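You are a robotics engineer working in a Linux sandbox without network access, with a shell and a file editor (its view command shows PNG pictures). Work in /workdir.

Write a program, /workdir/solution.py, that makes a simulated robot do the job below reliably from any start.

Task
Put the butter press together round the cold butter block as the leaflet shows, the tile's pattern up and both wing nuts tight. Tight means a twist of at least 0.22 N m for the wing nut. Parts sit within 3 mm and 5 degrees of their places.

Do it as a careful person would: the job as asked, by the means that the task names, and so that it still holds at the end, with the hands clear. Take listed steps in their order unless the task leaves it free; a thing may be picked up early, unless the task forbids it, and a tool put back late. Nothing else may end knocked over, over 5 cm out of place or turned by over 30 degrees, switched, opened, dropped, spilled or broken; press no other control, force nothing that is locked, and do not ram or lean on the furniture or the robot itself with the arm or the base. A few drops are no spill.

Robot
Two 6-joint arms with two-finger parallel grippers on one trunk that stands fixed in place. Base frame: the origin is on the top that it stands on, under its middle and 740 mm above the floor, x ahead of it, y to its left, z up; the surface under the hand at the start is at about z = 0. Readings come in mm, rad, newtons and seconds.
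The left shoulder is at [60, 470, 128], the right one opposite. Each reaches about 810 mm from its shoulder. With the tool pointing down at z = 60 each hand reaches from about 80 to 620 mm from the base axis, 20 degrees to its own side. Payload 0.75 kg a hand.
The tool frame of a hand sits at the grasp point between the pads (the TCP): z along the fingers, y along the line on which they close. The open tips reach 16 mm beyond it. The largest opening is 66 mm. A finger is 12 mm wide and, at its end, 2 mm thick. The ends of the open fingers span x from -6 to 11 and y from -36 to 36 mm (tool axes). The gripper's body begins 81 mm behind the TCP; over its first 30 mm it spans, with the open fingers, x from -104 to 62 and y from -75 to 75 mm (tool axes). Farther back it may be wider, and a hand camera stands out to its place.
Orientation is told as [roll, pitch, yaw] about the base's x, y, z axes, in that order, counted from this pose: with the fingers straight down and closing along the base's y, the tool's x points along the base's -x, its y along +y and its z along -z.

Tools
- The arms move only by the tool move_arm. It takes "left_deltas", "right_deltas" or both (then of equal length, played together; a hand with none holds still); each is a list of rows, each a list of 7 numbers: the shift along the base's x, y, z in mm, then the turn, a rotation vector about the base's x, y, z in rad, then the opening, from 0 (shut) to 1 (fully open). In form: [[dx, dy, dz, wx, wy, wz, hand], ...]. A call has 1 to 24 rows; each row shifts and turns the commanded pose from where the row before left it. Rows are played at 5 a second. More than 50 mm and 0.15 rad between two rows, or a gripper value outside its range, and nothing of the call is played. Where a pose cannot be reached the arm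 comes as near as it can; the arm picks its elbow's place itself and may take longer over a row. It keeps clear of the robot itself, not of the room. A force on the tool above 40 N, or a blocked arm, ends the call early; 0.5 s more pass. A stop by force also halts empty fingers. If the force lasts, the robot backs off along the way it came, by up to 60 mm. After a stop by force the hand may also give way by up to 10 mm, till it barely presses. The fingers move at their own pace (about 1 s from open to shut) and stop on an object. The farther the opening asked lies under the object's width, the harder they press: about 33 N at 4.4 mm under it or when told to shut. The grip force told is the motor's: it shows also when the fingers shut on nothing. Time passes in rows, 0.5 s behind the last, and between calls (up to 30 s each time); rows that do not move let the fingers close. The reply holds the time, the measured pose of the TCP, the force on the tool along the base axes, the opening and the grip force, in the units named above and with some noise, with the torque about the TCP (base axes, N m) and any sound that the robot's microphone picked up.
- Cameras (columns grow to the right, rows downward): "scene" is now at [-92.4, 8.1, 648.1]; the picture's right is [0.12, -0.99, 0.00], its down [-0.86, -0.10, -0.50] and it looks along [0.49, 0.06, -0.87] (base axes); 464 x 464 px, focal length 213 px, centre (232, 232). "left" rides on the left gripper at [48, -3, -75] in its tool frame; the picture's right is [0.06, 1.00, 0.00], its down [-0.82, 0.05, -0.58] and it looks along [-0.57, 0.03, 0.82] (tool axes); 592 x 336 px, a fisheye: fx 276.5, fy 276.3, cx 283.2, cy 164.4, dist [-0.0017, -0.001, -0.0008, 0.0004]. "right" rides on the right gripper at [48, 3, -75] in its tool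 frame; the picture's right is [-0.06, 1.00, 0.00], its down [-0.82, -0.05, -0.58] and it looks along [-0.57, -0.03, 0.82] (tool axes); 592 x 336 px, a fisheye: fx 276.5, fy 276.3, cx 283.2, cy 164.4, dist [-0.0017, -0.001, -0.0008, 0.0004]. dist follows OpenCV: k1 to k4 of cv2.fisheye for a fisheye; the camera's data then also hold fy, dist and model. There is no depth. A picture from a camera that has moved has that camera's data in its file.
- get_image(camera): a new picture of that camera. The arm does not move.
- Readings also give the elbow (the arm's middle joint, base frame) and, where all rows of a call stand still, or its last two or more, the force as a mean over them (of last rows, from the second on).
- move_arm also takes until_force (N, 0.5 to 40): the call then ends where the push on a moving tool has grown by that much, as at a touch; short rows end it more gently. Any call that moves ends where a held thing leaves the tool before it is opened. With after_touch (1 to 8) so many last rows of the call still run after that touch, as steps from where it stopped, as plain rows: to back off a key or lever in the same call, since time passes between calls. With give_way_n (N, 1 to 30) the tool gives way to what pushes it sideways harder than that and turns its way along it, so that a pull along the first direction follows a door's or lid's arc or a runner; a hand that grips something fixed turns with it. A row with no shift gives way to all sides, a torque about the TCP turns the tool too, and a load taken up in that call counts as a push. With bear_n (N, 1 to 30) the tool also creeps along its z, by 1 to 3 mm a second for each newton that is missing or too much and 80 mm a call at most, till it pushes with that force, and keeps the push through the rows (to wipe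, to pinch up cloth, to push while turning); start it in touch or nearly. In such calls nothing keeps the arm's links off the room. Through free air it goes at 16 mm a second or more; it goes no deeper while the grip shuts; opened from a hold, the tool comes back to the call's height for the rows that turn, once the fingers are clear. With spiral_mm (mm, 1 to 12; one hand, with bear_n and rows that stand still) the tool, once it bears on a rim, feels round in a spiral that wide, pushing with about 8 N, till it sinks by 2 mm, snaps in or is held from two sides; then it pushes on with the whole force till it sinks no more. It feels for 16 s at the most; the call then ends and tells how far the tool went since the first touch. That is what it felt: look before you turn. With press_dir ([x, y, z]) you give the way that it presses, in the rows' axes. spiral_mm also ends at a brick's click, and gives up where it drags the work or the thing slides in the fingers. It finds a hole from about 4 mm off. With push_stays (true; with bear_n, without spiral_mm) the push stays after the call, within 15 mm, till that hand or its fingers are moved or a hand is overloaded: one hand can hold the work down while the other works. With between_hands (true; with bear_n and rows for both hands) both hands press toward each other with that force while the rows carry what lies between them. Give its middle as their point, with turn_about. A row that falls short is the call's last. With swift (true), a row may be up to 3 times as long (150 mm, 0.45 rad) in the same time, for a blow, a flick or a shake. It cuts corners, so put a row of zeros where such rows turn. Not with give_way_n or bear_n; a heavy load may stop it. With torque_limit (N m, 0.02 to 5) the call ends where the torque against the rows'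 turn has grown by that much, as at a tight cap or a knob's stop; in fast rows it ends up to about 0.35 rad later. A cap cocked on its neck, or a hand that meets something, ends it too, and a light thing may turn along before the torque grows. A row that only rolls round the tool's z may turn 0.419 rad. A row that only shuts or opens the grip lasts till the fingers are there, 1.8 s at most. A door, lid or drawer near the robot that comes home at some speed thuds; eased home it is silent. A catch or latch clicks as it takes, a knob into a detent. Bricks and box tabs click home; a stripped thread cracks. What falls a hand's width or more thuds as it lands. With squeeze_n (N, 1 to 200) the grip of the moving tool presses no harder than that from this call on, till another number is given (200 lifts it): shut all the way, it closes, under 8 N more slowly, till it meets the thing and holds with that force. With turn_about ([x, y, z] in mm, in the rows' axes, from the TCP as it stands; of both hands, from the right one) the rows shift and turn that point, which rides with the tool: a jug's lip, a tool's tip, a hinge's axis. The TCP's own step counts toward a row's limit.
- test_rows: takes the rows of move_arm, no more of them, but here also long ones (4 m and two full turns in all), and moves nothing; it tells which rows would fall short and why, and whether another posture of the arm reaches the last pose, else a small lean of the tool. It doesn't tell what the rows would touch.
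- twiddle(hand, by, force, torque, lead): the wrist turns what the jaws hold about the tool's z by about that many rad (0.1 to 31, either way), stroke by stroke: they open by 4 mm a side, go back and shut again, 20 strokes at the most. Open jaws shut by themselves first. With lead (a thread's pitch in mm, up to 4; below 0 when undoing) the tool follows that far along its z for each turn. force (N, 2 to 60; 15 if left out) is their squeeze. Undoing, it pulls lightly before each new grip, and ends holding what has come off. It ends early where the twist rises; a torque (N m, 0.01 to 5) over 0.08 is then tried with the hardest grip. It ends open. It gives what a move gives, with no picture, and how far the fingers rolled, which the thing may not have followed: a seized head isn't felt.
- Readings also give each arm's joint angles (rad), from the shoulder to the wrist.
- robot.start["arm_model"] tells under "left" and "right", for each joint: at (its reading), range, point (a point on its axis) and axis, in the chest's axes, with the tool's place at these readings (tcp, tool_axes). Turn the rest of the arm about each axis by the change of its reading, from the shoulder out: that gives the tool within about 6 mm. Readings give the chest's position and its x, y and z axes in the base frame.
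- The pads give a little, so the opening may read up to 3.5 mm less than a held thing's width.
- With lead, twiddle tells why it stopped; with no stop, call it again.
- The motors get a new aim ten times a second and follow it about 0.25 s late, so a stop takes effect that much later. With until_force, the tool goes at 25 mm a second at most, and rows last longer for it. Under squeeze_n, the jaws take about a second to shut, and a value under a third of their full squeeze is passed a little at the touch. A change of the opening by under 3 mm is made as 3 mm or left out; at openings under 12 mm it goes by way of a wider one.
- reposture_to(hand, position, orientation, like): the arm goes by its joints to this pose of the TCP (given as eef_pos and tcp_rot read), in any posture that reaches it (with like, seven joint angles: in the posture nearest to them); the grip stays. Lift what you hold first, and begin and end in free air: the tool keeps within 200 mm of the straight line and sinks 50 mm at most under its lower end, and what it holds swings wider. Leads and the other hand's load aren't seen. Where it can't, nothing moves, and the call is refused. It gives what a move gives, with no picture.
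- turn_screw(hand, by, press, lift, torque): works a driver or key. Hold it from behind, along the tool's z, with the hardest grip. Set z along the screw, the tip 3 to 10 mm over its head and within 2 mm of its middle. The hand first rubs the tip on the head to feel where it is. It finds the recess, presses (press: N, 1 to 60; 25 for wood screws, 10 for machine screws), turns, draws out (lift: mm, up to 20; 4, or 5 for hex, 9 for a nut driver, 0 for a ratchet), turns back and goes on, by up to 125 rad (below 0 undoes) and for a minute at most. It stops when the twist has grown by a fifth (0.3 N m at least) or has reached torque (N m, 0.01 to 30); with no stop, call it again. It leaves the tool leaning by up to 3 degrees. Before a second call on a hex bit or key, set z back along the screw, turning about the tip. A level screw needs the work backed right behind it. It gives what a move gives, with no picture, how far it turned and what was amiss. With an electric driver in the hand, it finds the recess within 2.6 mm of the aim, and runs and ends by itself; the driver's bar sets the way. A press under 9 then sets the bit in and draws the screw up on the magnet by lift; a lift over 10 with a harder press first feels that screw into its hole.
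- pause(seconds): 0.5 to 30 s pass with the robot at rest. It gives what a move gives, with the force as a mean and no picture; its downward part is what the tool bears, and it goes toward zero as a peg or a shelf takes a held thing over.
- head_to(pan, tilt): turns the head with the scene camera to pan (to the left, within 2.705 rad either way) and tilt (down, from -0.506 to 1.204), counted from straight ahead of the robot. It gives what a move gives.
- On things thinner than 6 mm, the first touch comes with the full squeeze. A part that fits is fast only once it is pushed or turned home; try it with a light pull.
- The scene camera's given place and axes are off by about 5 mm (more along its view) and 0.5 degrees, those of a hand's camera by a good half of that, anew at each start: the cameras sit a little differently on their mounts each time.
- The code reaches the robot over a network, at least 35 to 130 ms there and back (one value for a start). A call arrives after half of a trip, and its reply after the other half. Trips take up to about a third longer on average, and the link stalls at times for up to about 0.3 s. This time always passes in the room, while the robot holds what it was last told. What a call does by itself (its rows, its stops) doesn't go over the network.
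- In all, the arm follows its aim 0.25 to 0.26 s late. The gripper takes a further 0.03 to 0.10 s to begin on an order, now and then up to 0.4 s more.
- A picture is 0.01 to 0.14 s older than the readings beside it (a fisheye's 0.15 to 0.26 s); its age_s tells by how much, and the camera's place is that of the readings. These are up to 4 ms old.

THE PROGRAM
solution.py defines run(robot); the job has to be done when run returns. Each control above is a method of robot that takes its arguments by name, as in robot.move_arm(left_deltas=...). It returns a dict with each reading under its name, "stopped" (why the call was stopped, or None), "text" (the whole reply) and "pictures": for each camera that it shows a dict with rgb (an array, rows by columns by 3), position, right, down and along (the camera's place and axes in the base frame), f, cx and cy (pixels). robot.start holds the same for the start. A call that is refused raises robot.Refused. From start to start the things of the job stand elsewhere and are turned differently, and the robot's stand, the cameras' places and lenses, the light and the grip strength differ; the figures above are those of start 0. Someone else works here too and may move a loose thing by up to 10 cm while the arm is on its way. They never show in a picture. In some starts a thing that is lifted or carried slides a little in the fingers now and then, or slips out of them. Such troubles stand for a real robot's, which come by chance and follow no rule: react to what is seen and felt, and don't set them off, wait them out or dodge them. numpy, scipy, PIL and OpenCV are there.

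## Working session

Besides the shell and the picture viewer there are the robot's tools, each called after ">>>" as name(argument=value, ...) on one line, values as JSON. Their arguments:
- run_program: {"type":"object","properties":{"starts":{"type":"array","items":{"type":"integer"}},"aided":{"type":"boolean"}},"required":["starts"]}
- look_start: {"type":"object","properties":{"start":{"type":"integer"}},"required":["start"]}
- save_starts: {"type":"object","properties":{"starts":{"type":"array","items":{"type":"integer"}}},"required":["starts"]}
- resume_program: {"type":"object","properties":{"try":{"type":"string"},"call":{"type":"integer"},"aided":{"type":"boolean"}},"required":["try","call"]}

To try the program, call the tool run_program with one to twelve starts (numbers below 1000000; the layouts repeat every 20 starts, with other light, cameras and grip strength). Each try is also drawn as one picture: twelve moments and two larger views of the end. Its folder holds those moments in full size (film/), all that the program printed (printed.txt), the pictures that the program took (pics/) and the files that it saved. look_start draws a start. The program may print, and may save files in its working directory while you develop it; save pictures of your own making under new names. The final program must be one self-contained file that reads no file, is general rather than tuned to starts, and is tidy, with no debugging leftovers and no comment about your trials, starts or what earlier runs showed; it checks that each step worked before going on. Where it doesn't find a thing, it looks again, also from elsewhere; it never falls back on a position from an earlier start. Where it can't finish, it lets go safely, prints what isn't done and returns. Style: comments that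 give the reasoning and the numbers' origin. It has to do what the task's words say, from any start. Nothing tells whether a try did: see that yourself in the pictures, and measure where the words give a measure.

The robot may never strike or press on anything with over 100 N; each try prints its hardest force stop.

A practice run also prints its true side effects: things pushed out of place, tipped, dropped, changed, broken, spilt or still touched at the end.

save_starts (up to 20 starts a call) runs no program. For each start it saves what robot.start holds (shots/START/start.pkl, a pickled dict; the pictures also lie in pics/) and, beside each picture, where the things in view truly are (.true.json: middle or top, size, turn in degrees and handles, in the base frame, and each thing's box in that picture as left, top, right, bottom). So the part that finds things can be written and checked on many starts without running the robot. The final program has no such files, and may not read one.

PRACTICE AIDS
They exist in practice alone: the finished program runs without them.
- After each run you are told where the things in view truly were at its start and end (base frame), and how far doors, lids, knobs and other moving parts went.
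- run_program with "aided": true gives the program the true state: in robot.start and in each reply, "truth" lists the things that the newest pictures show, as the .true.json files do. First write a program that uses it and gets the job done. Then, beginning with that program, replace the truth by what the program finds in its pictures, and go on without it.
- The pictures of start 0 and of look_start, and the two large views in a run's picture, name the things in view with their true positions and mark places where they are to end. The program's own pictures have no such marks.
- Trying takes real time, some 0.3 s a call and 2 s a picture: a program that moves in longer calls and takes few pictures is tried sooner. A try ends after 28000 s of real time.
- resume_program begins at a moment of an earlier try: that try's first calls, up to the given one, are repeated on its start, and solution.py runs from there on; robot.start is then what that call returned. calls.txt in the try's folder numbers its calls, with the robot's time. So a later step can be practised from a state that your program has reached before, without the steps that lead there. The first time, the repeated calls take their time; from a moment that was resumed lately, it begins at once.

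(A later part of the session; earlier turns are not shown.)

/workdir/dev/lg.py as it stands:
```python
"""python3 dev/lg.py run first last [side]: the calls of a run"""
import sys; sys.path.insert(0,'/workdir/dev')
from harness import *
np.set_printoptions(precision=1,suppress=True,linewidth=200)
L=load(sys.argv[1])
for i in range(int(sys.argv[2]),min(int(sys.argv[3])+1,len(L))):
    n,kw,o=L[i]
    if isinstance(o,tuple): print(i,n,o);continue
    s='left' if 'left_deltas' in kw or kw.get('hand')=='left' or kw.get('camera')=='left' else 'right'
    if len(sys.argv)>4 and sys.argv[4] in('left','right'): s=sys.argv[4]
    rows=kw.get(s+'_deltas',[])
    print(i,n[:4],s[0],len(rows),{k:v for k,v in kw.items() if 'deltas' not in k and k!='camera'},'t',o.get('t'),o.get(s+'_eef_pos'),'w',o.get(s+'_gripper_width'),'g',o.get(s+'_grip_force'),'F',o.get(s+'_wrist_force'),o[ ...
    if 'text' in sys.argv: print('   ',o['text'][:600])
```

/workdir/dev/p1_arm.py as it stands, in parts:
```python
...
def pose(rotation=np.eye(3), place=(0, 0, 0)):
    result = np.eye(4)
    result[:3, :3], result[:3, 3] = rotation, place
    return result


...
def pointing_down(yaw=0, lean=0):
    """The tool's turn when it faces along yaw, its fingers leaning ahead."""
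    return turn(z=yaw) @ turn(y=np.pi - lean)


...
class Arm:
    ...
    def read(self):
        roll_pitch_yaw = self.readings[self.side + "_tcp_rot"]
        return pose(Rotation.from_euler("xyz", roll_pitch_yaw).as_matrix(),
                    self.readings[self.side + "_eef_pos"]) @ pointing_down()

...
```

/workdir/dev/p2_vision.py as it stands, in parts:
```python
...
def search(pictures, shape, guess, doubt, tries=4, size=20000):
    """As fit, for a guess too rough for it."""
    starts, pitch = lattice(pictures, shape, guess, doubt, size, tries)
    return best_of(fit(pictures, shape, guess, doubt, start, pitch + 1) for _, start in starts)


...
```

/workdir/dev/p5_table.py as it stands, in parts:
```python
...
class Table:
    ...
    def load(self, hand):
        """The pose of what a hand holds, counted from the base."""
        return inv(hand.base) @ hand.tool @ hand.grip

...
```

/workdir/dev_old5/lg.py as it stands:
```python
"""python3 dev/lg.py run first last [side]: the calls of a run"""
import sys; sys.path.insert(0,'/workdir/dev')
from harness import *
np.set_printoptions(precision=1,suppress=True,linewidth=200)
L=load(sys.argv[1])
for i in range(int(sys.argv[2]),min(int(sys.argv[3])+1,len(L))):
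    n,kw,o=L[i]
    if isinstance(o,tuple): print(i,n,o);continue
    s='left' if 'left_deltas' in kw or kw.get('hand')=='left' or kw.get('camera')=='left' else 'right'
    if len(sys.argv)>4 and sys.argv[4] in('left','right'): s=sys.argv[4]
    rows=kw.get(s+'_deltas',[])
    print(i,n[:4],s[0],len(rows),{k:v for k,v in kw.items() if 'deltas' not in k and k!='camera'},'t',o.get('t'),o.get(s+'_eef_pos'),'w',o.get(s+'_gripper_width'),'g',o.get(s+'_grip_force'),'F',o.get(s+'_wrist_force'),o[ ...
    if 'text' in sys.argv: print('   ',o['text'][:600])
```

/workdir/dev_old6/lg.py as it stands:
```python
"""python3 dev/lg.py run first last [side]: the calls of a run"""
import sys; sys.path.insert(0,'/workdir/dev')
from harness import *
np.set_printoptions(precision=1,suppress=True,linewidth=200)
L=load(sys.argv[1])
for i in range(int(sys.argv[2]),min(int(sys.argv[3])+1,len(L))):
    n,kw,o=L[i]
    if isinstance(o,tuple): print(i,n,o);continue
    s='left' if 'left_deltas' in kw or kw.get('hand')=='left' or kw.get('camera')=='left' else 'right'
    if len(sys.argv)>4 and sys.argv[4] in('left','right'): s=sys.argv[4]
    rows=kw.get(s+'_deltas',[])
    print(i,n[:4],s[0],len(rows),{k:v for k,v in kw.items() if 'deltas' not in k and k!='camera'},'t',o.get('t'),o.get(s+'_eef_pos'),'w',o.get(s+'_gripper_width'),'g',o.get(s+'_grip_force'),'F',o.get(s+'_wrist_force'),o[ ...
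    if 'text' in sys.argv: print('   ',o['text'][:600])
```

```bash
cd /workdir; ls runs/044_start122/m_08[2-9]* runs/044_start122/m_09* | xargs -n1 basename | tr '\n' ' '; cat dev/mv.py; python3 dev/lg.py 044_start122 826 850 | cut -c1-170
```

```text
m_0821.jpg m_0823.jpg m_0826.jpg m_0834.jpg m_0845.jpg m_0850.jpg m_0856.jpg m_0861.jpg m_0868.jpg m_0873.jpg m_0878.jpg m_0883.jpg m_0889.jpg m_0894.jpg m_0900.jpg m_0905.jpg m_0911.jpg m_0916.jpg m_0921.jpg m_0928.jpg m_0939.jpg m_0941.jpg m_0945.jpg m_0952.jpg m_0961.jpg m_0966.jpg m_0976.jpg m_0982.jpg m_0984.jpg m_0990.jpg m_0992.jpg """python3 dev/mv.py run glob cols scale [x0 y0 x1 y1]: tiles saved debug pictures"""
from dv import *
fs=sorted(f for g in sys.argv[2].split(',') for f in glob.glob(f'/workdir/runs/{sys.argv[1]}/{g}.jpg'));s=float(sys.argv[4]);c=[int(a) for a in sys.argv[5:]]
ims=[cv2.imread(f)[...,::-1] for f in fs];ims=[cv2.resize(i,(1184,672),interpolation=cv2.INTER_CUBIC) for i in ims]
if c: ims=[i[c[1]:c[3],c[0]:c[2]] for i in ims]
tile([cv2.resize(i,None,fx=s,fy=s,interpolation=cv2.INTER_AREA if s<1 else cv2.INTER_CUBIC) for i in ims],int(sys.argv[3]),[os.path.basename(f)[:-4] for f in fs])
826 get_ r 0 {} t None None w None g None F None  
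827 move r 5 {'until_force': 18} t 1659.4 [343.6, -263.0, 27.7] w 35.6 g 0.1 F [1.0, -0.4, 3.1]  
828 move r 8 {'squeeze_n': 200} t 1662.1 [342.6, -263.9, 26.5] w 16.8 g 29.5 F [1.3, -0.2, 3.2]  
829 move r 8 {} t 1664.3 [341.5, -264.7, 61.0] w 16.8 g 28.7 F [1.1, 0.1, -4.4]  
830 move r 24 {} t 1669.9 [361.6, -125.3, 168.1] w 16.8 g 28.8 F [-4.8, -5.8, -3.0]  
831 move r 15 {} t 1673.5 [309.3, 4.8, 170.0] w 16.8 g 28.9 F [-4.5, -10.7, -3.7]  
832 move r 7 {} t 1675.5 [312.0, 7.0, 155.5] w 16.8 g 29.2 F [5.2, 9.3, 4.8]  
833 move r 7 {} t 1677.5 [309.5, 7.0, 157.3] w 16.8 g 28.8 F [6.3, 12.6, 1.9]  
834 get_ r 0 {} t None None w None g None F None  
835 move r 7 {} t 1680.4 [310.9, 5.7, 163.6] w 16.8 g 29.1 F [4.5, 11.2, 1.3]  
836 move r 7 {} t 1682.4 [309.0, 6.4, 162.5] w 16.8 g 29.1 F [5.3, 10.6, 1.4]  
837 move r 7 {} t 1684.5 [310.6, 5.0, 164.1] w 16.8 g 28.3 F [3.5, 7.0, -0.1]  
838 move r 7 {} t 1686.5 [309.3, 6.5, 162.8] w 16.8 g 29.1 F [5.3, 11.6, 2.1]  
839 move r 4 {'bear_n': 2.0, 'press_dir': [0, 0, -1]} t 1687.9 [309.0, 6.2, 156.0] w 16.8 g 28.9 F [5.1, 11.3, 1.7]  
840 move r 6 {'bear_n': 2.0, 'press_dir': [0, 0, -1]} t 1689.7 [309.4, 8.1, 156.1] w 16.8 g 28.9 F [2.9, 7.4, 2.7]  
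841 move r 6 {'bear_n': 2.0, 'press_dir': [0, 0, -1]} t 1691.7 [311.5, 3.3, 157.2] w 16.8 g 29.3 F [-4.2, -9.8, -4.0]  
842 move r 6 {'bear_n': 2.0, 'press_dir': [0, 0, -1]} t 1693.5 [315.1, 4.9, 149.0] w 16.8 g 29.1 F [3.4, 4.0, 1.9]  
843 move r 2 {'bear_n': 2.0, 'press_dir': [0, 0, -1]} t 1694.5 [315.8, 4.1, 148.5] w 16.8 g 29.1 F [-0.9, -4.5, -1.6]  
844 move r 2 {} t 1695.5 [315.9, 4.1, 148.4] w 16.8 g 28.4 F [-1.3, -3.6, -1.5]  
845 get_ r 0 {} t None None w None g None F None  
846 move r 5 {} t 1698.1 [315.8, 1.3, 148.4] w 16.8 g 29.0 F [-1.7, -6.1, -5.8]  
847 move r 3 {} t 1699.3 [312.5, 1.7, 173.2] w 16.8 g 29.5 F [-6.2, -12.0, -3.1]  
848 move r 10 {} t 1701.9 [288.5, -33.8, 151.2] w 16.8 g 28.7 F [-2.3, -8.2, -2.5]  
849 move r 7 {} t 1703.9 [291.3, -30.6, 145.3] w 16.8 g 28.9 F [5.1, 11.9, 2.0]  
850 get_ r 0 {} t None None w None g None F None  
```

```bash
cd /workdir; python3 dev/mv.py 044_start122 'm_0834,m_0845,m_0850,m_0952,m_0961,m_0966,m_0976,m_0982,m_0984' 3 0.9 330 150 930 620
```

```text
(no output)
```

View /workdir/v/a.png

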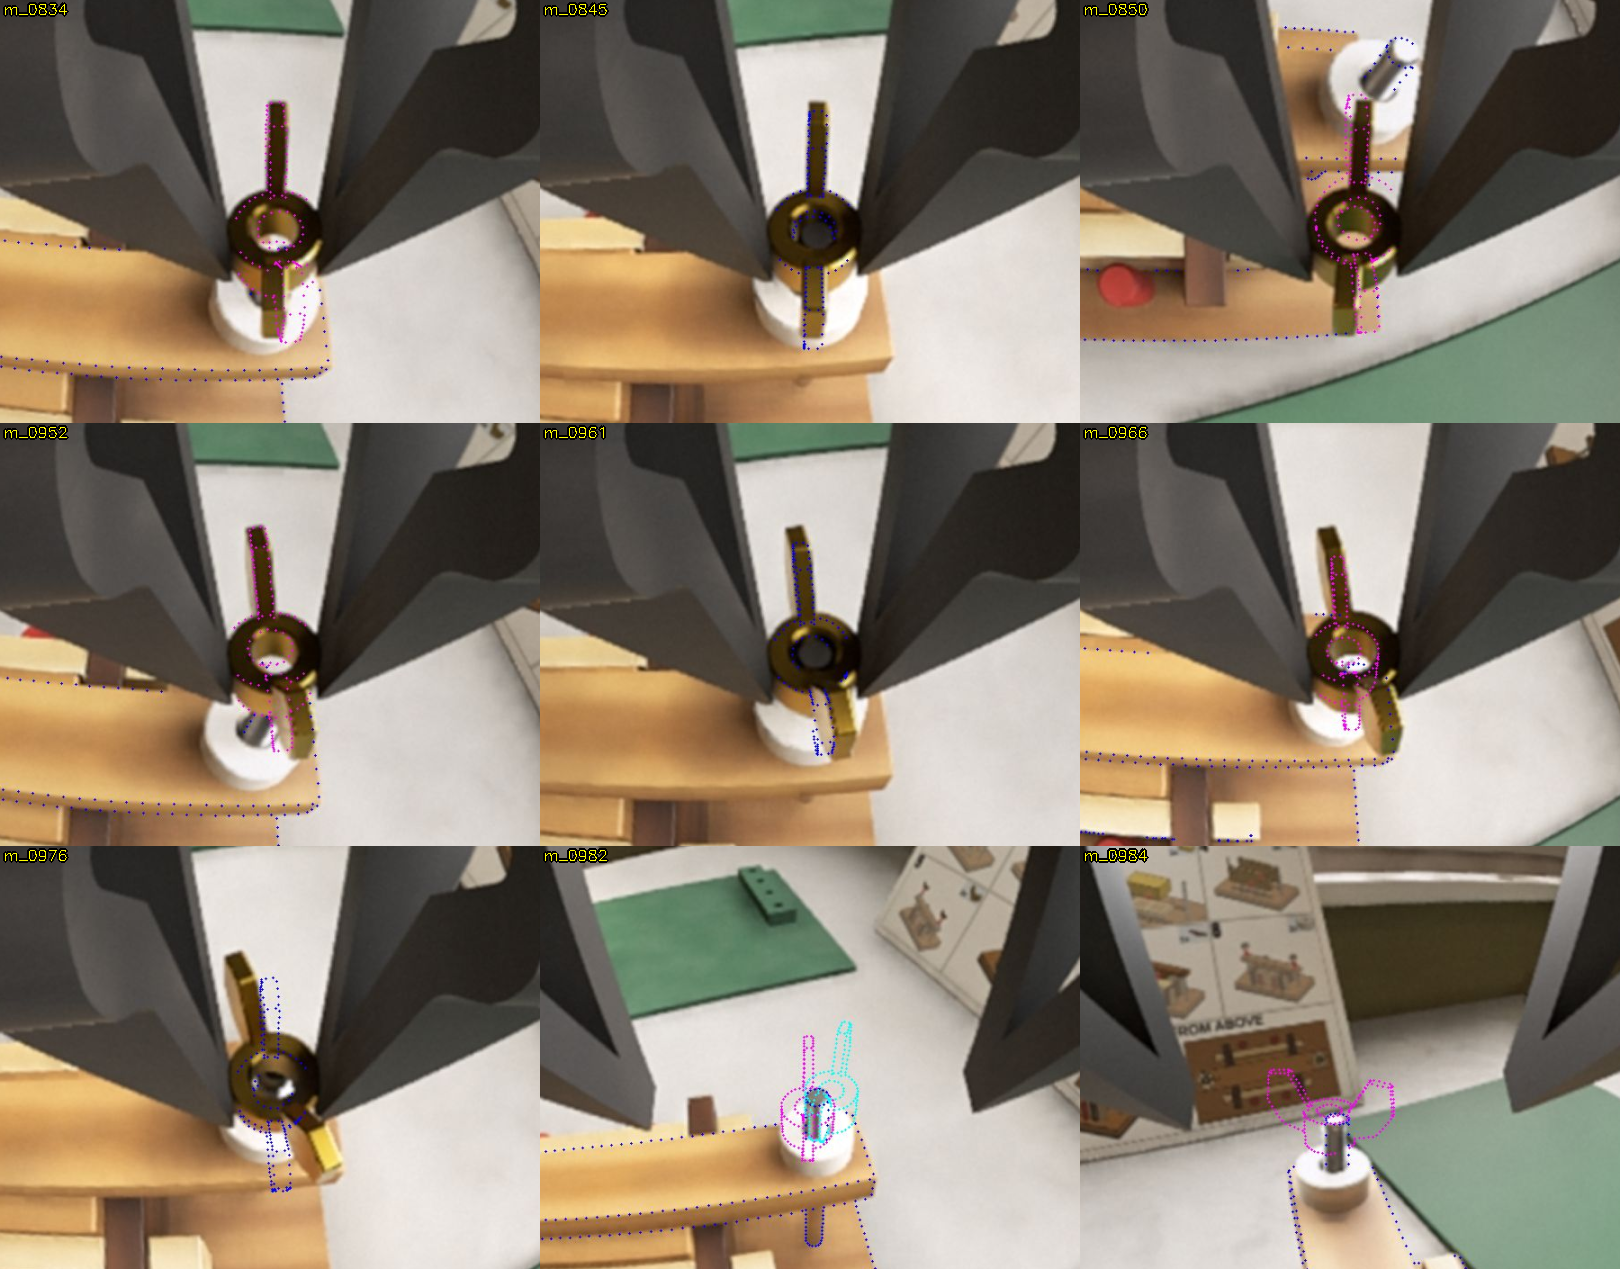

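```bash
cd /workdir; python3 dev/lg.py 044_start122 1084 1090 | cut -c1-200; grep -n "54 N" -B4 -A8 runs/044_start122/out.txt | cut -c1-200 | head -40; n=$(grep "row 7 (left hand): the force" runs/044_start122/out.txt | head -1 | awk '{print $2}'); python3 dev/lg.py 044_start122 $((n-3)) $((n+2)) | cut -c1-200; cat dev/harness.py
```

```text
1084 move l 24 {} t 2161.2 [191.0, 375.2, 249.1] w 65.8 g 0.2 F [3.7, -2.0, 2.8]  
1085 move l 10 {} t 2163.8 [155.5, 395.6, 243.4] w 65.8 g 0.0 F [2.2, -1.1, 2.6]  
1086 get_ l 0 {} t None None w None g None F None  
1087 move l 24 {} t 2172.5 [111.1, -5.3, 190.0] w 65.8 g 0.0 F [-2.4, 11.8, -4.1]  
1088 move l 11 {} t 2175.1 [100.0, -23.8, 96.4] w 65.8 g 0.1 F [-2.0, 3.2, -0.4] stopped in row 10 (left hand): the force on the tool passed its limit at 48 N (the readings are from after the stop); t
1089 move r 4 {} t 2176.5 [259.2, -451.9, 268.0] w 65.5 g 0.0 F [-0.8, 0.0, -0.6]  
1090 move l 4 {} t 2177.9 [100.0, -23.9, 96.5] w 65.8 g 0.1 F [-0.9, 5.1, -1.8]  
387-== wing nut [100.   0.] call 1464 t 3074.1
388- sits 0.28 1.0 [  6.9   5.7 599.8   0.6   2.6   0.6] T[1,8,-10|z148 y94 t8]
389- sits 0.27 1.0 [  4.9   1.2 600.6  -3.7  -0.2   2.1] T[5,3,-10|z148 y94 t8]
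390- suspect wing nut 0.37 -1.3 [48. 15.  9.] 2.1 T[-74,-30,-129|z138 y77 t0]
391:  ! 1508 stopped in row 7 (left hand): the force on the tool passed its limit at 54 N (the readings 36.81
392:Trouble: stopped in row 7 (left hand): the force on the tool passed its limit at 54 N (the readings are from after the stop); the commanded pose is now the measured one.
393-== wing nut [100.   0.] call 1515 t 3196.2
394- sits 0.33 0.98 [  13.     5.5 -533.9   -0.5    3.1   -2.3] T[1,8,-14|z148 y94 t8]
395- sits 0.24 0.95 [  32.     9.1 -554.9    0.9    2.1   -3.7] T[1,9,-15|z148 y94 t8]
396- suspect wing nut 0.51 -0.66 [ 58. -19.  12.] 0.09 T[-64,-64,-126|z138 y66 t0]
397- seen 0.37 [ 6.  2. -6.] slope 1.55 T[-57,-61,-132|z138 y66 t0]
398- suspect wing nut 0.51 -0.91 [ 58. -19.  12.] 0.09 T[-64,-64,-126|z138 y66 t0]
399-  ! 1559  121.7
400-Trouble: a place is out of reach.
1505 move l 20 {} t 3170.7 [81.2, -28.9, 61.7] w 65.8 g 0.1 F [-3.6, 8.7, 11.4]  
1506 get_ l 0 {} t None None w None g None F None  
1507 move l 24 {} t 3176.4 [68.9, 68.6, 164.8] w 65.8 g 0.1 F [0.6, -4.4, 2.0]  
1508 move l 8 {} t 3178.4 [61.7, 68.8, 94.3] w 65.8 g 0.0 F [-1.3, 2.2, -0.8] stopped in row 7 (left hand): the force on the tool passed its limit at 54 N (the readings are from after the stop); the c
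1509 move r 4 {} t 3179.8 [261.1, -451.7, 261.5] w 65.5 g 0.1 F [-0.9, -0.5, -0.1]  
1510 move l 4 {} t 3181.3 [61.8, 68.9, 94.5] w 65.8 g 0.0 F [-1.2, 2.9, -1.3]  
"""records every call, so that a try can be replayed and examined offline"""
import pickle, sys, io, contextlib, traceback, time, cv2, numpy as np
def pack(o):
    if not isinstance(o,dict) or not o.get('pictures'): return o
    o=dict(o);o['pictures']={c:dict(p,rgb=cv2.imencode('.png',p['rgb'],[cv2.IMWRITE_PNG_COMPRESSION,1])[1]) for c,p in o['pictures'].items()};return o
def unpack(o):
    if not isinstance(o,dict) or not o.get('pictures'): return o
    o=dict(o);o['pictures']={c:dict(p,rgb=cv2.imdecode(p['rgb'],1)) for c,p in o['pictures'].items()};return o
def note(s,o):
    new=o.get('truth') or []
    if new and o.get('pictures'): s.truths=new+[t for t in s.truths if not any(n['name']==t['name'] and (np.linalg.norm(np.subtract(n['centre'],t['centre']))<25 or 'base' in t['name']) for n in new)][:40]
class Rec:
    def __init__(s,robot):
        s._r=robot;s.spent={};s.start=robot.start;s.Refused=robot.Refused;s._f=open('log.pkl','wb');s.n=0;s.last=robot.start;s.truths=[];note(s,robot.start);s._w(('start',{},pack(robot.start)))
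    def _w(s,x): pickle.dump(x,s._f);s._f.flush()
    def __getattr__(s,name):
        def call(**kw):
            s.n+=1
            t=time.time()
            try: o=getattr(s._r,name)(**kw);s.spent[name]=s.spent.get(name,0)+time.time()-t
            except s.Refused as e: s._w((name,kw,('refused',str(e))));raise
            s._w((name,kw,pack(o)));s.last=o;note(s,o);return o
        return call
def load(run):
    out=[]
    with open(run if run.endswith('.pkl') else f'/workdir/runs/{run}/log.pkl','rb') as f:
        while True:
            try: out.append(pickle.load(f))
            except (EOFError,pickle.UnpicklingError): return out
class End(BaseException): pass
class Replay:
    class Refused(Exception): pass
    def __init__(s,run,upto=10**9): s.log=load(run);s.start=unpack(s.log[0][2]);s.n=0;s.upto=upto;s.last=s.start;s.truths=[];note(s,s.start)
    def __getattr__(s,name):
        def call(**kw):
            s.n+=1
            if s.n>=len(s.log) or s.n>s.upto or s.log[s.n][0]!=name: raise End(f'{s.n} {name}')
            o=s.log[s.n][2]
            if isinstance(o,tuple): raise s.Refused(o[1])
            s.last=o;note(s,o);return unpack(o)
        return call
def go(robot,fn):
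    r=Rec(robot);t=time.time()
    with open('out.txt','w',buffering=1) as f, contextlib.redirect_stdout(f):
        try: fn(r)
        except Exception: traceback.print_exc(file=f)
    lines=open('out.txt').read().splitlines()
    print(f'{time.time()-t:.0f}s real, cpu {time.process_time():.0f}, mem {__import__("resource").getrusage(0).ru_maxrss//1024}',sum('Trouble' in l for l in lines),'troubles |',(lines[-1] if lines else '')[:200])

def save(name,robot,obj,kinds):
    class P(pickle.Pickler):
        def persistent_id(s,o):
            if isinstance(o,(Rec,Replay)): return 'robot'
            for i,k in enumerate(kinds):
                if o is k: return str(i)
    with open(f'cp_{name}.pkl','wb') as f: P(f).dump(obj)
    with open('cp.txt','a') as f: print(name,robot.n,file=f)
def restore(run,name,robot,kinds):
    class U(pickle.Unpickler):
        def persistent_load(s,i): return robot if i=='robot' else kinds[int(i)]
    return U(open(f'/workdir/runs/{run}/cp_{name}.pkl','rb')).load()
```

```bash
cd /workdir; cat > dev/ns.py <<'EOF'
import glob,re,sys,collections
R=collections.defaultdict(list)
for f in sorted(glob.glob('/workdir/runs/0[3-9]*_*/out.txt')):
    run=f.split('/')[-2]
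    if int(run[:3])<int(sys.argv[1]): continue
    L=open(f).read().split('\n');kind=None
    for i,l in enumerate(L):
        if l.startswith('=='): kind=l
        if kind and 'wing nut' in kind and l.startswith(' shut'):
            g=[x for x in L[:i] if x.startswith(' grips')][-1].split();s=[x for x in L[:i] if x.startswith(' seen')][-1]
            t=re.search(r' t(\d+)\]',s);w=float(l.split()[1])
            if g[1]=='inf' and len(g)>4 and g[3]=='44.0':
                nxt=next((x for x in L[i+1:] if x.startswith((' seen','Trouble'))),'')
                lay=next((x for x in L[i+1:i+4] if x.startswith(' lay')),'');ih=next((x for x in L[i+1:i+3] if x.startswith(' in hand')),'')
                end='SLIP' if 'left the tool' in nxt else 'MISS' if 'Trouble' in nxt else 't'+re.search(r' t(\d+)\]',nxt).group(1) if ' t' in nxt else '?'
                R[(run[:3],g[4],round(int(t.group(1))/10)*10 if t else None)].append(f"{run[9:]}:{w:.1f}"+(f"/{float(lay.split()[-1]):.1f}" if lay else '')+f">{end}")
for k in sorted(R,key=str): print(k,len(R[k]),*R[k])
EOF
python3 dev/ns.py 39
```

```text
('039', 'False', 120) 1 68:42.6/1.0>t0
('039', 'False', 90) 3 63:42.3/-0.7>t0 71:42.7/0.9>t0 71:42.7/-0.8>t0
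('039', 'True', 120) 1 61:42.9/-0.8>t0
('039', 'True', 90) 26 61:42.6>SLIP 61:41.8>SLIP 61:42.6>SLIP 61:41.8>SLIP 61:41.4>SLIP 63:41.8/-0.7>SLIP 64:42.8/0.9>t0 64:41.8/0.9>t0 66:41.8>SLIP 66:41.8/0.9>t0 66:42.0/-0.8>t0 67:42.6/0.9>t0 67:12.2>MISS 67:0.5>MISS 67:12.2>MISS 67:42.9/0.9>t0 68:41.7>SLIP 68:42.0>SLIP 68:41.7>SLIP 68:41.7/1.0>SLIP 68:41.7>SLIP 68:41.7/0.9>t0 70:41.8>SLIP 70:41.6>SLIP 70:42.8>SLIP 70:42.0/1.0>t0
('040', 'False', 120) 14 62:42.7/0.9>t0 72:42.5/1.0>t0 78:42.6/-0.3>t90 79:42.8/-0.0>t117 79:42.8/-0.4>t117 79:42.8/0.2>t90 79:42.8/0.4>t117 79:42.8/1.0>t0 81:42.7/-0.2>t117 81:42.7/0.2>t90 82:42.6/-0.8>t0 83:42.5/0.0>t117 83:42.7/0.0>t117 83:42.7/0.2>t90
('040', 'True', 90) 20 62:41.3>SLIP 62:42.1/-0.7>t0 65:43.0/0.8>t0 65:43.0/0.9>t0 72:40.9/0.9>t0 74:41.2/0.9>SLIP 74:40.9/0.9>t0 75:41.1/1.0>t0 78:41.1/-0.5>t0 78:41.3/0.0>t90 78:42.9/-0.6>t0 79:13.6>MISS 79:0.0>MISS 80:42.9/-0.4>t0 80:42.9/-0.4>t0 81:41.3/0.7>SLIP 81:42.7/-0.5>t0 82:3.0>MISS 83:43.0/-0.6>t0 83:43.2/-0.6>t0
('043', 'False', 120) 6 109:18.6>MISS 109:42.6/-0.8>t0 116:42.6/0.9>t0 118:42.6/0.9>t0 119:42.6/0.9>t0 119:42.6/0.2>t90
('043', 'False', 90) 2 116:28.0>MISS 118:42.6/-0.8>t0
('043', 'True', 90) 15 101:42.0/-0.8>t0 101:41.8/-0.8>t0 105:40.5>SLIP 105:42.0/-0.7>t0 107:43.0/0.8>t0 107:42.8/0.9>t0 108:0.0>MISS 108:0.0>MISS 109:42.6/-0.7>t0 114:40.6/0.9>t0 114:42.8/0.9>t0 116:42.8/-0.8>t0 118:42.8>SLIP 119:0.9>MISS 119:42.9/-0.7>t0
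('044', 'False', 120) 3 103:42.4/0.9>t0 123:42.6/0.9>t0 132:42.5/1.0>t0
('044', 'False', 90) 3 131:42.5/1.0>t0 131:42.4/-0.8>t0 133:42.5/-0.8>t0
('044', 'True', 90) 17 103:43.0/-0.7>t0 103:43.0/-0.3>t117 110:40.8/0.9>SLIP 117:42.9/-0.8>t0 117:43.2/-0.8>t0 120:40.7/0.8>SLIP 122:42.0/0.8>SLIP 122:40.9/-0.7>t0 123:43.0/-0.7>t0 123:41.2>SLIP 124:42.9/0.9>t0 124:43.0/-0.7>t0 126:42.8/0.9>t0 126:43.0/-0.7>t0 132:41.8/0.9>t0 133:42.8/0.9>t0 135:40.9/1.0>t0
```

```bash
cd /workdir/dev; cat > ns2.py <<'EOF'
from aid import *
import glob,re
for f in sorted(glob.glob('/workdir/runs/04[0-9]_*/out.txt')):
    run=f.split('/')[-2]
    L=open(f).read().split('\n');kind=None;ev=[]
    for i,l in enumerate(L):
        if l.startswith('=='): kind=l
        if kind and 'wing nut' in kind and l.startswith(' shut'):
            g=[x for x in L[:i] if x.startswith(' grips')][-1].split();w=float(l.split()[1])
            if g[1]=='inf' and len(g)>4 and g[3]=='44.0' and g[4]=='True':
                nxt=next((x for x in L[i+1:] if x.startswith((' seen','Trouble'))),'')
                ih=next((x for x in L[i+1:i+3] if x.startswith(' in hand')),'')
                end='SLIP' if 'left the tool' in nxt else 'MISS' if 'Trouble' in nxt else 'ok'
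                ev.append((int(kind.split('call')[1].split()[0]),w,end,ih,l,g[2]))
    if not ev: continue
    log_=harness.load(run)
    for n,w,end,ih,l,c in ev:
        for k in range(n,len(log_)):
            if log_[k][1].get('squeeze_n')==12:
                o=log_[k][2];s='right' if 'right_deltas' in log_[k][1] else 'left'
                if abs(o[s+'_gripper_width']-w)<0.06:
                    R=pose(Rotation.from_euler('xyz',o[s+'_tcp_rot']).as_matrix())@pointing_down()
                    zs=[log_[j][2][s+'_eef_pos'][2] for j in range(k-4,k+1)];fz=[log_[j][2][s+'_wrist_force'][2] for j in range(k-4,k+1)]
                    print(run[:3],run[9:],end,w,'c',c,f"roll {R[2,1]:.2f} lean {-R[2,0]:.2f}",'z',np.round(np.array(zs)-zs[0],1)[1:],'F',np.round(fz)[1:],ih[9:]);break
EOF
python3 ns2.py | sort -k3,3 -k4,4n
```

```text
040 79 MISS 0.0 c 18.33 roll 0.00 lean 0.58 z [-0.4 -0.4 -0.4 -0.4] F [ 6.  3.  0. -1.] 
043 108 MISS 0.0 c 11.98 roll -0.01 lean -0.63 z [-0.8 -0.9 -1.1 -1.1] F [6. 1. 1. 0.] 
043 108 MISS 0.0 c 9.73 roll -0.03 lean -0.64 z [-0.2 -0.2  0.   0.2] F [ 5.  4. -0. -0.] 
043 119 MISS 0.9 c 8.54 roll -0.02 lean -0.65 z [ 0.1  0.2  0.  -0.1] F [ 4. -1. -0. -0.] 
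040 82 MISS 3.0 c 13.65 roll 0.01 lean -0.64 z [-0.2 -0.2 -0.1  0. ] F [5. 4. 3. 1.] 
040 79 MISS 13.6 c 7.34 roll -0.02 lean -0.64 z [-0.2 -0.2 -0.1  0. ] F [6. 3. 1. 2.] 
043 105 SLIP 40.5 c 7.51 roll 0.03 lean -0.63 z [-1.3 -1.3 -1.3 -1.3] F [3. 6. 3. 2.] 
044 120 SLIP 40.7 c 9.93 roll -0.00 lean -0.66 z [-0.9 -0.9 -1.  -1.3] F [4. 4. 4. 5.] 0.72 [-117.9  -20.1  -11.4    0.4   -2.8    0.3]
044 110 SLIP 40.8 c 12.92 roll -0.03 lean -0.58 z [-0.8 -0.8 -0.8 -0.8] F [3. 4. 3. 1.] 0.69 [-8.8  0.1  3.8  0.4  0.4  0.4]
040 74 SLIP 41.2 c 10.07 roll 0.03 lean -0.55 z [-0.2 -0.2 -0.1  0. ] F [7. 5. 2. 1.] 0.7 [-41.6  16.    9.9  -1.    0.2   0.7]
044 123 SLIP 41.2 c 10.99 roll -0.07 lean -0.53 z [ 0.1  0.1  0.  -0.2] F [5. 4. 2. 2.] 
040 62 SLIP 41.3 c 14.75 roll 0.01 lean -0.56 z [-0.5 -0.6 -0.6 -0.6] F [4. 5. 2. 4.] 
040 81 SLIP 41.3 c 12.4 roll 0.03 lean -0.42 z [-0.1 -0.2 -0.1 -0.1] F [4. 5. 2. 5.] 0.7 [41.1 21.  54.3 -1.   0.6 -0.4]
044 122 SLIP 42.0 c 9.8 roll 0.02 lean -0.64 z [-0.2 -0.2 -0.3 -0.2] F [3. 5. 3. 3.] 0.63 [-37.4  20.8 -39.3  -0.8  -1.6  -0.5]
043 118 SLIP 42.8 c 11.3 roll 0.13 lean -0.65 z [-0.5 -0.5 -0.3 -0.2] F [ 7.  5. -0.  2.] 
043 114 ok 40.6 c 12.88 roll 0.04 lean -0.55 z [-1.6 -1.7 -1.7 -1.8] F [2. 5. 3. 3.] 0.66 [  0.2 -14.6  -4.    0.6   0.2   0.4]
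040 72 ok 40.9 c 10.98 roll 0.05 lean -0.56 z [-0.1 -0.1 -0.1  0. ] F [6. 5. 0. 0.] 0.63 [ -9.5 -13.4 -26.3   0.2  -1.   -0.8]
040 74 ok 40.9 c 12.29 roll 0.04 lean -0.55 z [-1.2 -1.4 -1.4 -1.4] F [2. 5. 3. 2.] 0.65 [ 58.9 -18.4 -13.2   1.    1.8   0.1]
044 122 ok 40.9 c 8.34 roll -0.03 lean 0.55 z [-1.  -1.  -1.1 -0.9] F [3. 5. 3. 3.] 0.68 [  4.5 -66.6  58.6   1.7   0.7   0.4]
044 135 ok 40.9 c 10.15 roll -0.01 lean -0.61 z [-0.7 -1.  -1.  -1.2] F [1. 8. 6. 5.] 0.65 [ -4.3  -0.5 -38.2   0.2  -1.4  -0.2]
040 75 ok 41.1 c 11.13 roll 0.03 lean -0.60 z [-1.1 -1.2 -1.2 -1.1] F [2. 5. 4. 1.] 0.63 [  4.    9.2 -44.6   0.3  -0.6  -0.4]
040 78 ok 41.1 c 15.01 roll 0.01 lean 0.57 z [-1.4 -2.3 -2.4 -2.7] F [2. 5. 5. 5.] 0.7 [ 37.1 -17.    1.6  -0.4   0.7   0.5]
040 78 ok 41.3 c 28.67 roll 0.00 lean 0.21 z [-1.4 -2.6 -2.7 -2.9] F [1. 6. 6. 6.] 0.69 [-18.5  57.9 -22.7   0.4   0.5  -0.2]
043 101 ok 41.8 c 11.56 roll -0.06 lean 0.68 z [-0.9 -2.4 -2.7 -2.4] F [1. 1. 2. 2.] 0.64 [ 25.1 -12.8 -39.8   0.5   0.2  -0.9]
044 132 ok 41.8 c 7.21 roll 0.05 lean -0.64 z [0.  0.  0.  0.1] F [5. 5. 3. 2.] 0.68 [10.8 -3.3 16.9  0.   0.3 -0.4]
043 101 ok 42.0 c 12.19 roll -0.04 lean 0.68 z [-0.2 -0.5 -0.6 -0.5] F [2. 5. 3. 3.] 0.68 [-24.6 -14.9  -1.7   0.2   0.5   3.5]
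043 105 ok 42.0 c 13.11 roll -0.01 lean 0.68 z [-1.3 -1.8 -1.8 -1.8] F [2. 4. 2. 3.] 0.63 [-53.8 -11.9 -19.5   0.   -0.3   2.4]
040 62 ok 42.1 c 14.87 roll -0.01 lean 0.71 z [-0.3 -2.8 -2.9 -3.1] F [2. 3. 2. 4.] 0.66 [ 36.7 -37.4   3.5   0.3   0.8   0.4]
043 109 ok 42.6 c 6.7 roll -0.11 lean 0.47 z [-0.5 -0.4 -0.5 -0.7] F [4. 7. 3. 1.] 0.65 [ -51.4 -112.9   27.9    1.2    1.6    0.6]
040 81 ok 42.7 c 17.66 roll 0.10 lean 0.61 z [-0.9 -2.8 -2.8 -2.5] F [2. 4. 3. 1.] 0.71 [-25.8  -5.   -2.2   0.2   0.1  -0.3]
043 107 ok 42.8 c 5.39 roll 0.28 lean -0.59 z [-1.5 -1.5 -1.5 -1.5] F [7. 5. 2. 2.] 0.67 [ 46.1 -64.5 -39.6   0.9   1.9  -1.3]
043 114 ok 42.8 c 7.8 roll -0.08 lean -0.55 z [-0.6 -0.6 -0.6 -0.9] F [3. 5. 2. 3.] 0.65 [ 30.5 -22.6 -23.5   0.4   1.7   0.3]
043 116 ok 42.8 c 7.41 roll -0.25 lean 0.70 z [-1.2 -1.3 -1.2 -1.3] F [2. 4. 2. 1.] 0.68 [ 21.6  32.7 -18.5  -0.8   0.9   0.9]
044 126 ok 42.8 c 6.38 roll 0.10 lean -0.67 z [-0.7 -0.7 -0.7 -0.6] F [4. 4. 2. 0.] 0.68 [-17.8 -23.  -24.4  -0.1   0.   -0.8]
044 133 ok 42.8 c 6.48 roll 0.16 lean -0.67 z [-0.2 -0.7 -0.8 -1. ] F [1. 6. 4. 5.] 0.69 [ 31.1  -7.4 -30.7  -0.3   0.8  -0.4]
040 78 ok 42.9 c 18.53 roll -0.14 lean 0.56 z [-0.4 -0.7 -0.7 -0.9] F [2. 5. 4. 3.] 0.7 [23.3 -3.1  4.3 -0.4  1.2  1.6]
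040 80 ok 42.9 c 21.84 roll 0.27 lean 0.55 z [-1.2 -1.7 -1.7 -2. ] F [1. 4. 4. 1.] 0.71 [-1.  -2.8 -9.1 -0.2 -0.2 -0.6]
040 80 ok 42.9 c 22.78 roll 0.13 lean 0.57 z [-0.4 -2.1 -2.2 -2.4] F [2. 4. 3. 3.] 0.7 [-11.4  -2.9 -12.9   0.4   0.   -0.1]
043 119 ok 42.9 c 9.67 roll -0.27 lean 0.71 z [-1.1 -1.4 -1.4 -2.4] F [2. 6. 4. 5.] 0.72 [ -1.6 -94.9  -4.4   1.3   1.3   1.7]
044 117 ok 42.9 c 8.59 roll 0.29 lean 0.59 z [-1.2 -1.4 -1.5 -2.2] F [1. 5. 5. 4.] 0.7 [-36.   56.3  10.4  -0.6   0.3  -0.5]
044 124 ok 42.9 c 6.56 roll -0.25 lean -0.61 z [-1.1 -1.2 -1.2 -1.4] F [4. 3. 3. 1.] 0.72 [113.8  69.9 -15.4  -0.9   2.8  -2. ]
040 65 ok 43.0 c 17.71 roll 0.23 lean -0.42 z [-0.6 -0.7 -0.7 -0.4] F [3. 5. 5. 2.] 0.75 [-16.8   9.4  -2.5  -0.5  -0.9  -0. ]
040 65 ok 43.0 c 5.8 roll 0.34 lean -0.60 z [-1.3 -1.3 -1.3 -1.6] F [6. 4. 1. 2.] 0.66 [ 30.6 -26.1 110.9  -0.2   1.6   0.6]
040 83 ok 43.0 c 3.25 roll -0.08 lean 0.56 z [ 0.   0.  -0.1 -0.6] F [5. 5. 2. 3.] 0.77 [186.  -69.3  10.8   0.9   2.1  -1.1]
043 107 ok 43.0 c 6.33 roll 0.27 lean -0.58 z [-1.4 -1.4 -1.5 -2. ] F [5. 5. 1. 2.] 0.61 [-35.1 -62.1 -50.4   0.6  -0.1  -1.3]
044 103 ok 43.0 c 10.56 roll -0.34 lean 0.18 z [-1.1 -1.2 -1.2 -1.2] F [4. 4. 3. 2.] 0.64 [-43.2  -7.7 -86.5   0.2   0.2  -0.9]
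044 103 ok 43.0 c 2.98 roll -0.05 lean 0.55 z [0.2 0.1 0.1 0. ] F [4. 3. 3. 2.] 0.72 [ 42.5 -60.2  15.3   1.1   0.9   0.4]
044 123 ok 43.0 c 3.01 roll -0.07 lean 0.55 z [0.3 0.3 0.2 0. ] F [3. 6. 5. 5.] 0.75 [ 23.1 -65.8  -4.9   1.    0.8  -0.6]
044 124 ok 43.0 c 7.45 roll 0.28 lean 0.69 z [-1.2 -1.3 -1.3 -1.7] F [3. 4. 4. 2.] 0.68 [ -2.6 -22.3   4.3   0.3   0.2  -0.5]
044 126 ok 43.0 c 7.94 roll 0.16 lean 0.43 z [-0.8 -0.9 -0.9 -1.2] F [8. 2. 0. 0.] 0.72 [ 2.  27.2 66.9  0.3  0.1  1.2]
040 83 ok 43.2 c 15.31 roll -0.30 lean 0.62 z [-1.3 -1.5 -1.4 -2. ] F [3. 6. 5. 3.] 0.72 [ -4.2 -27.3   4.7   0.1   0.8   1.2]
044 117 ok 43.2 c 5.52 roll 0.24 lean 0.53 z [-1.1 -1.1 -1.1 -1.9] F [4. 4. 4. 4.] 0.72 [ 1.  12.7  1.8  0.1 -0.  -0.6]
```

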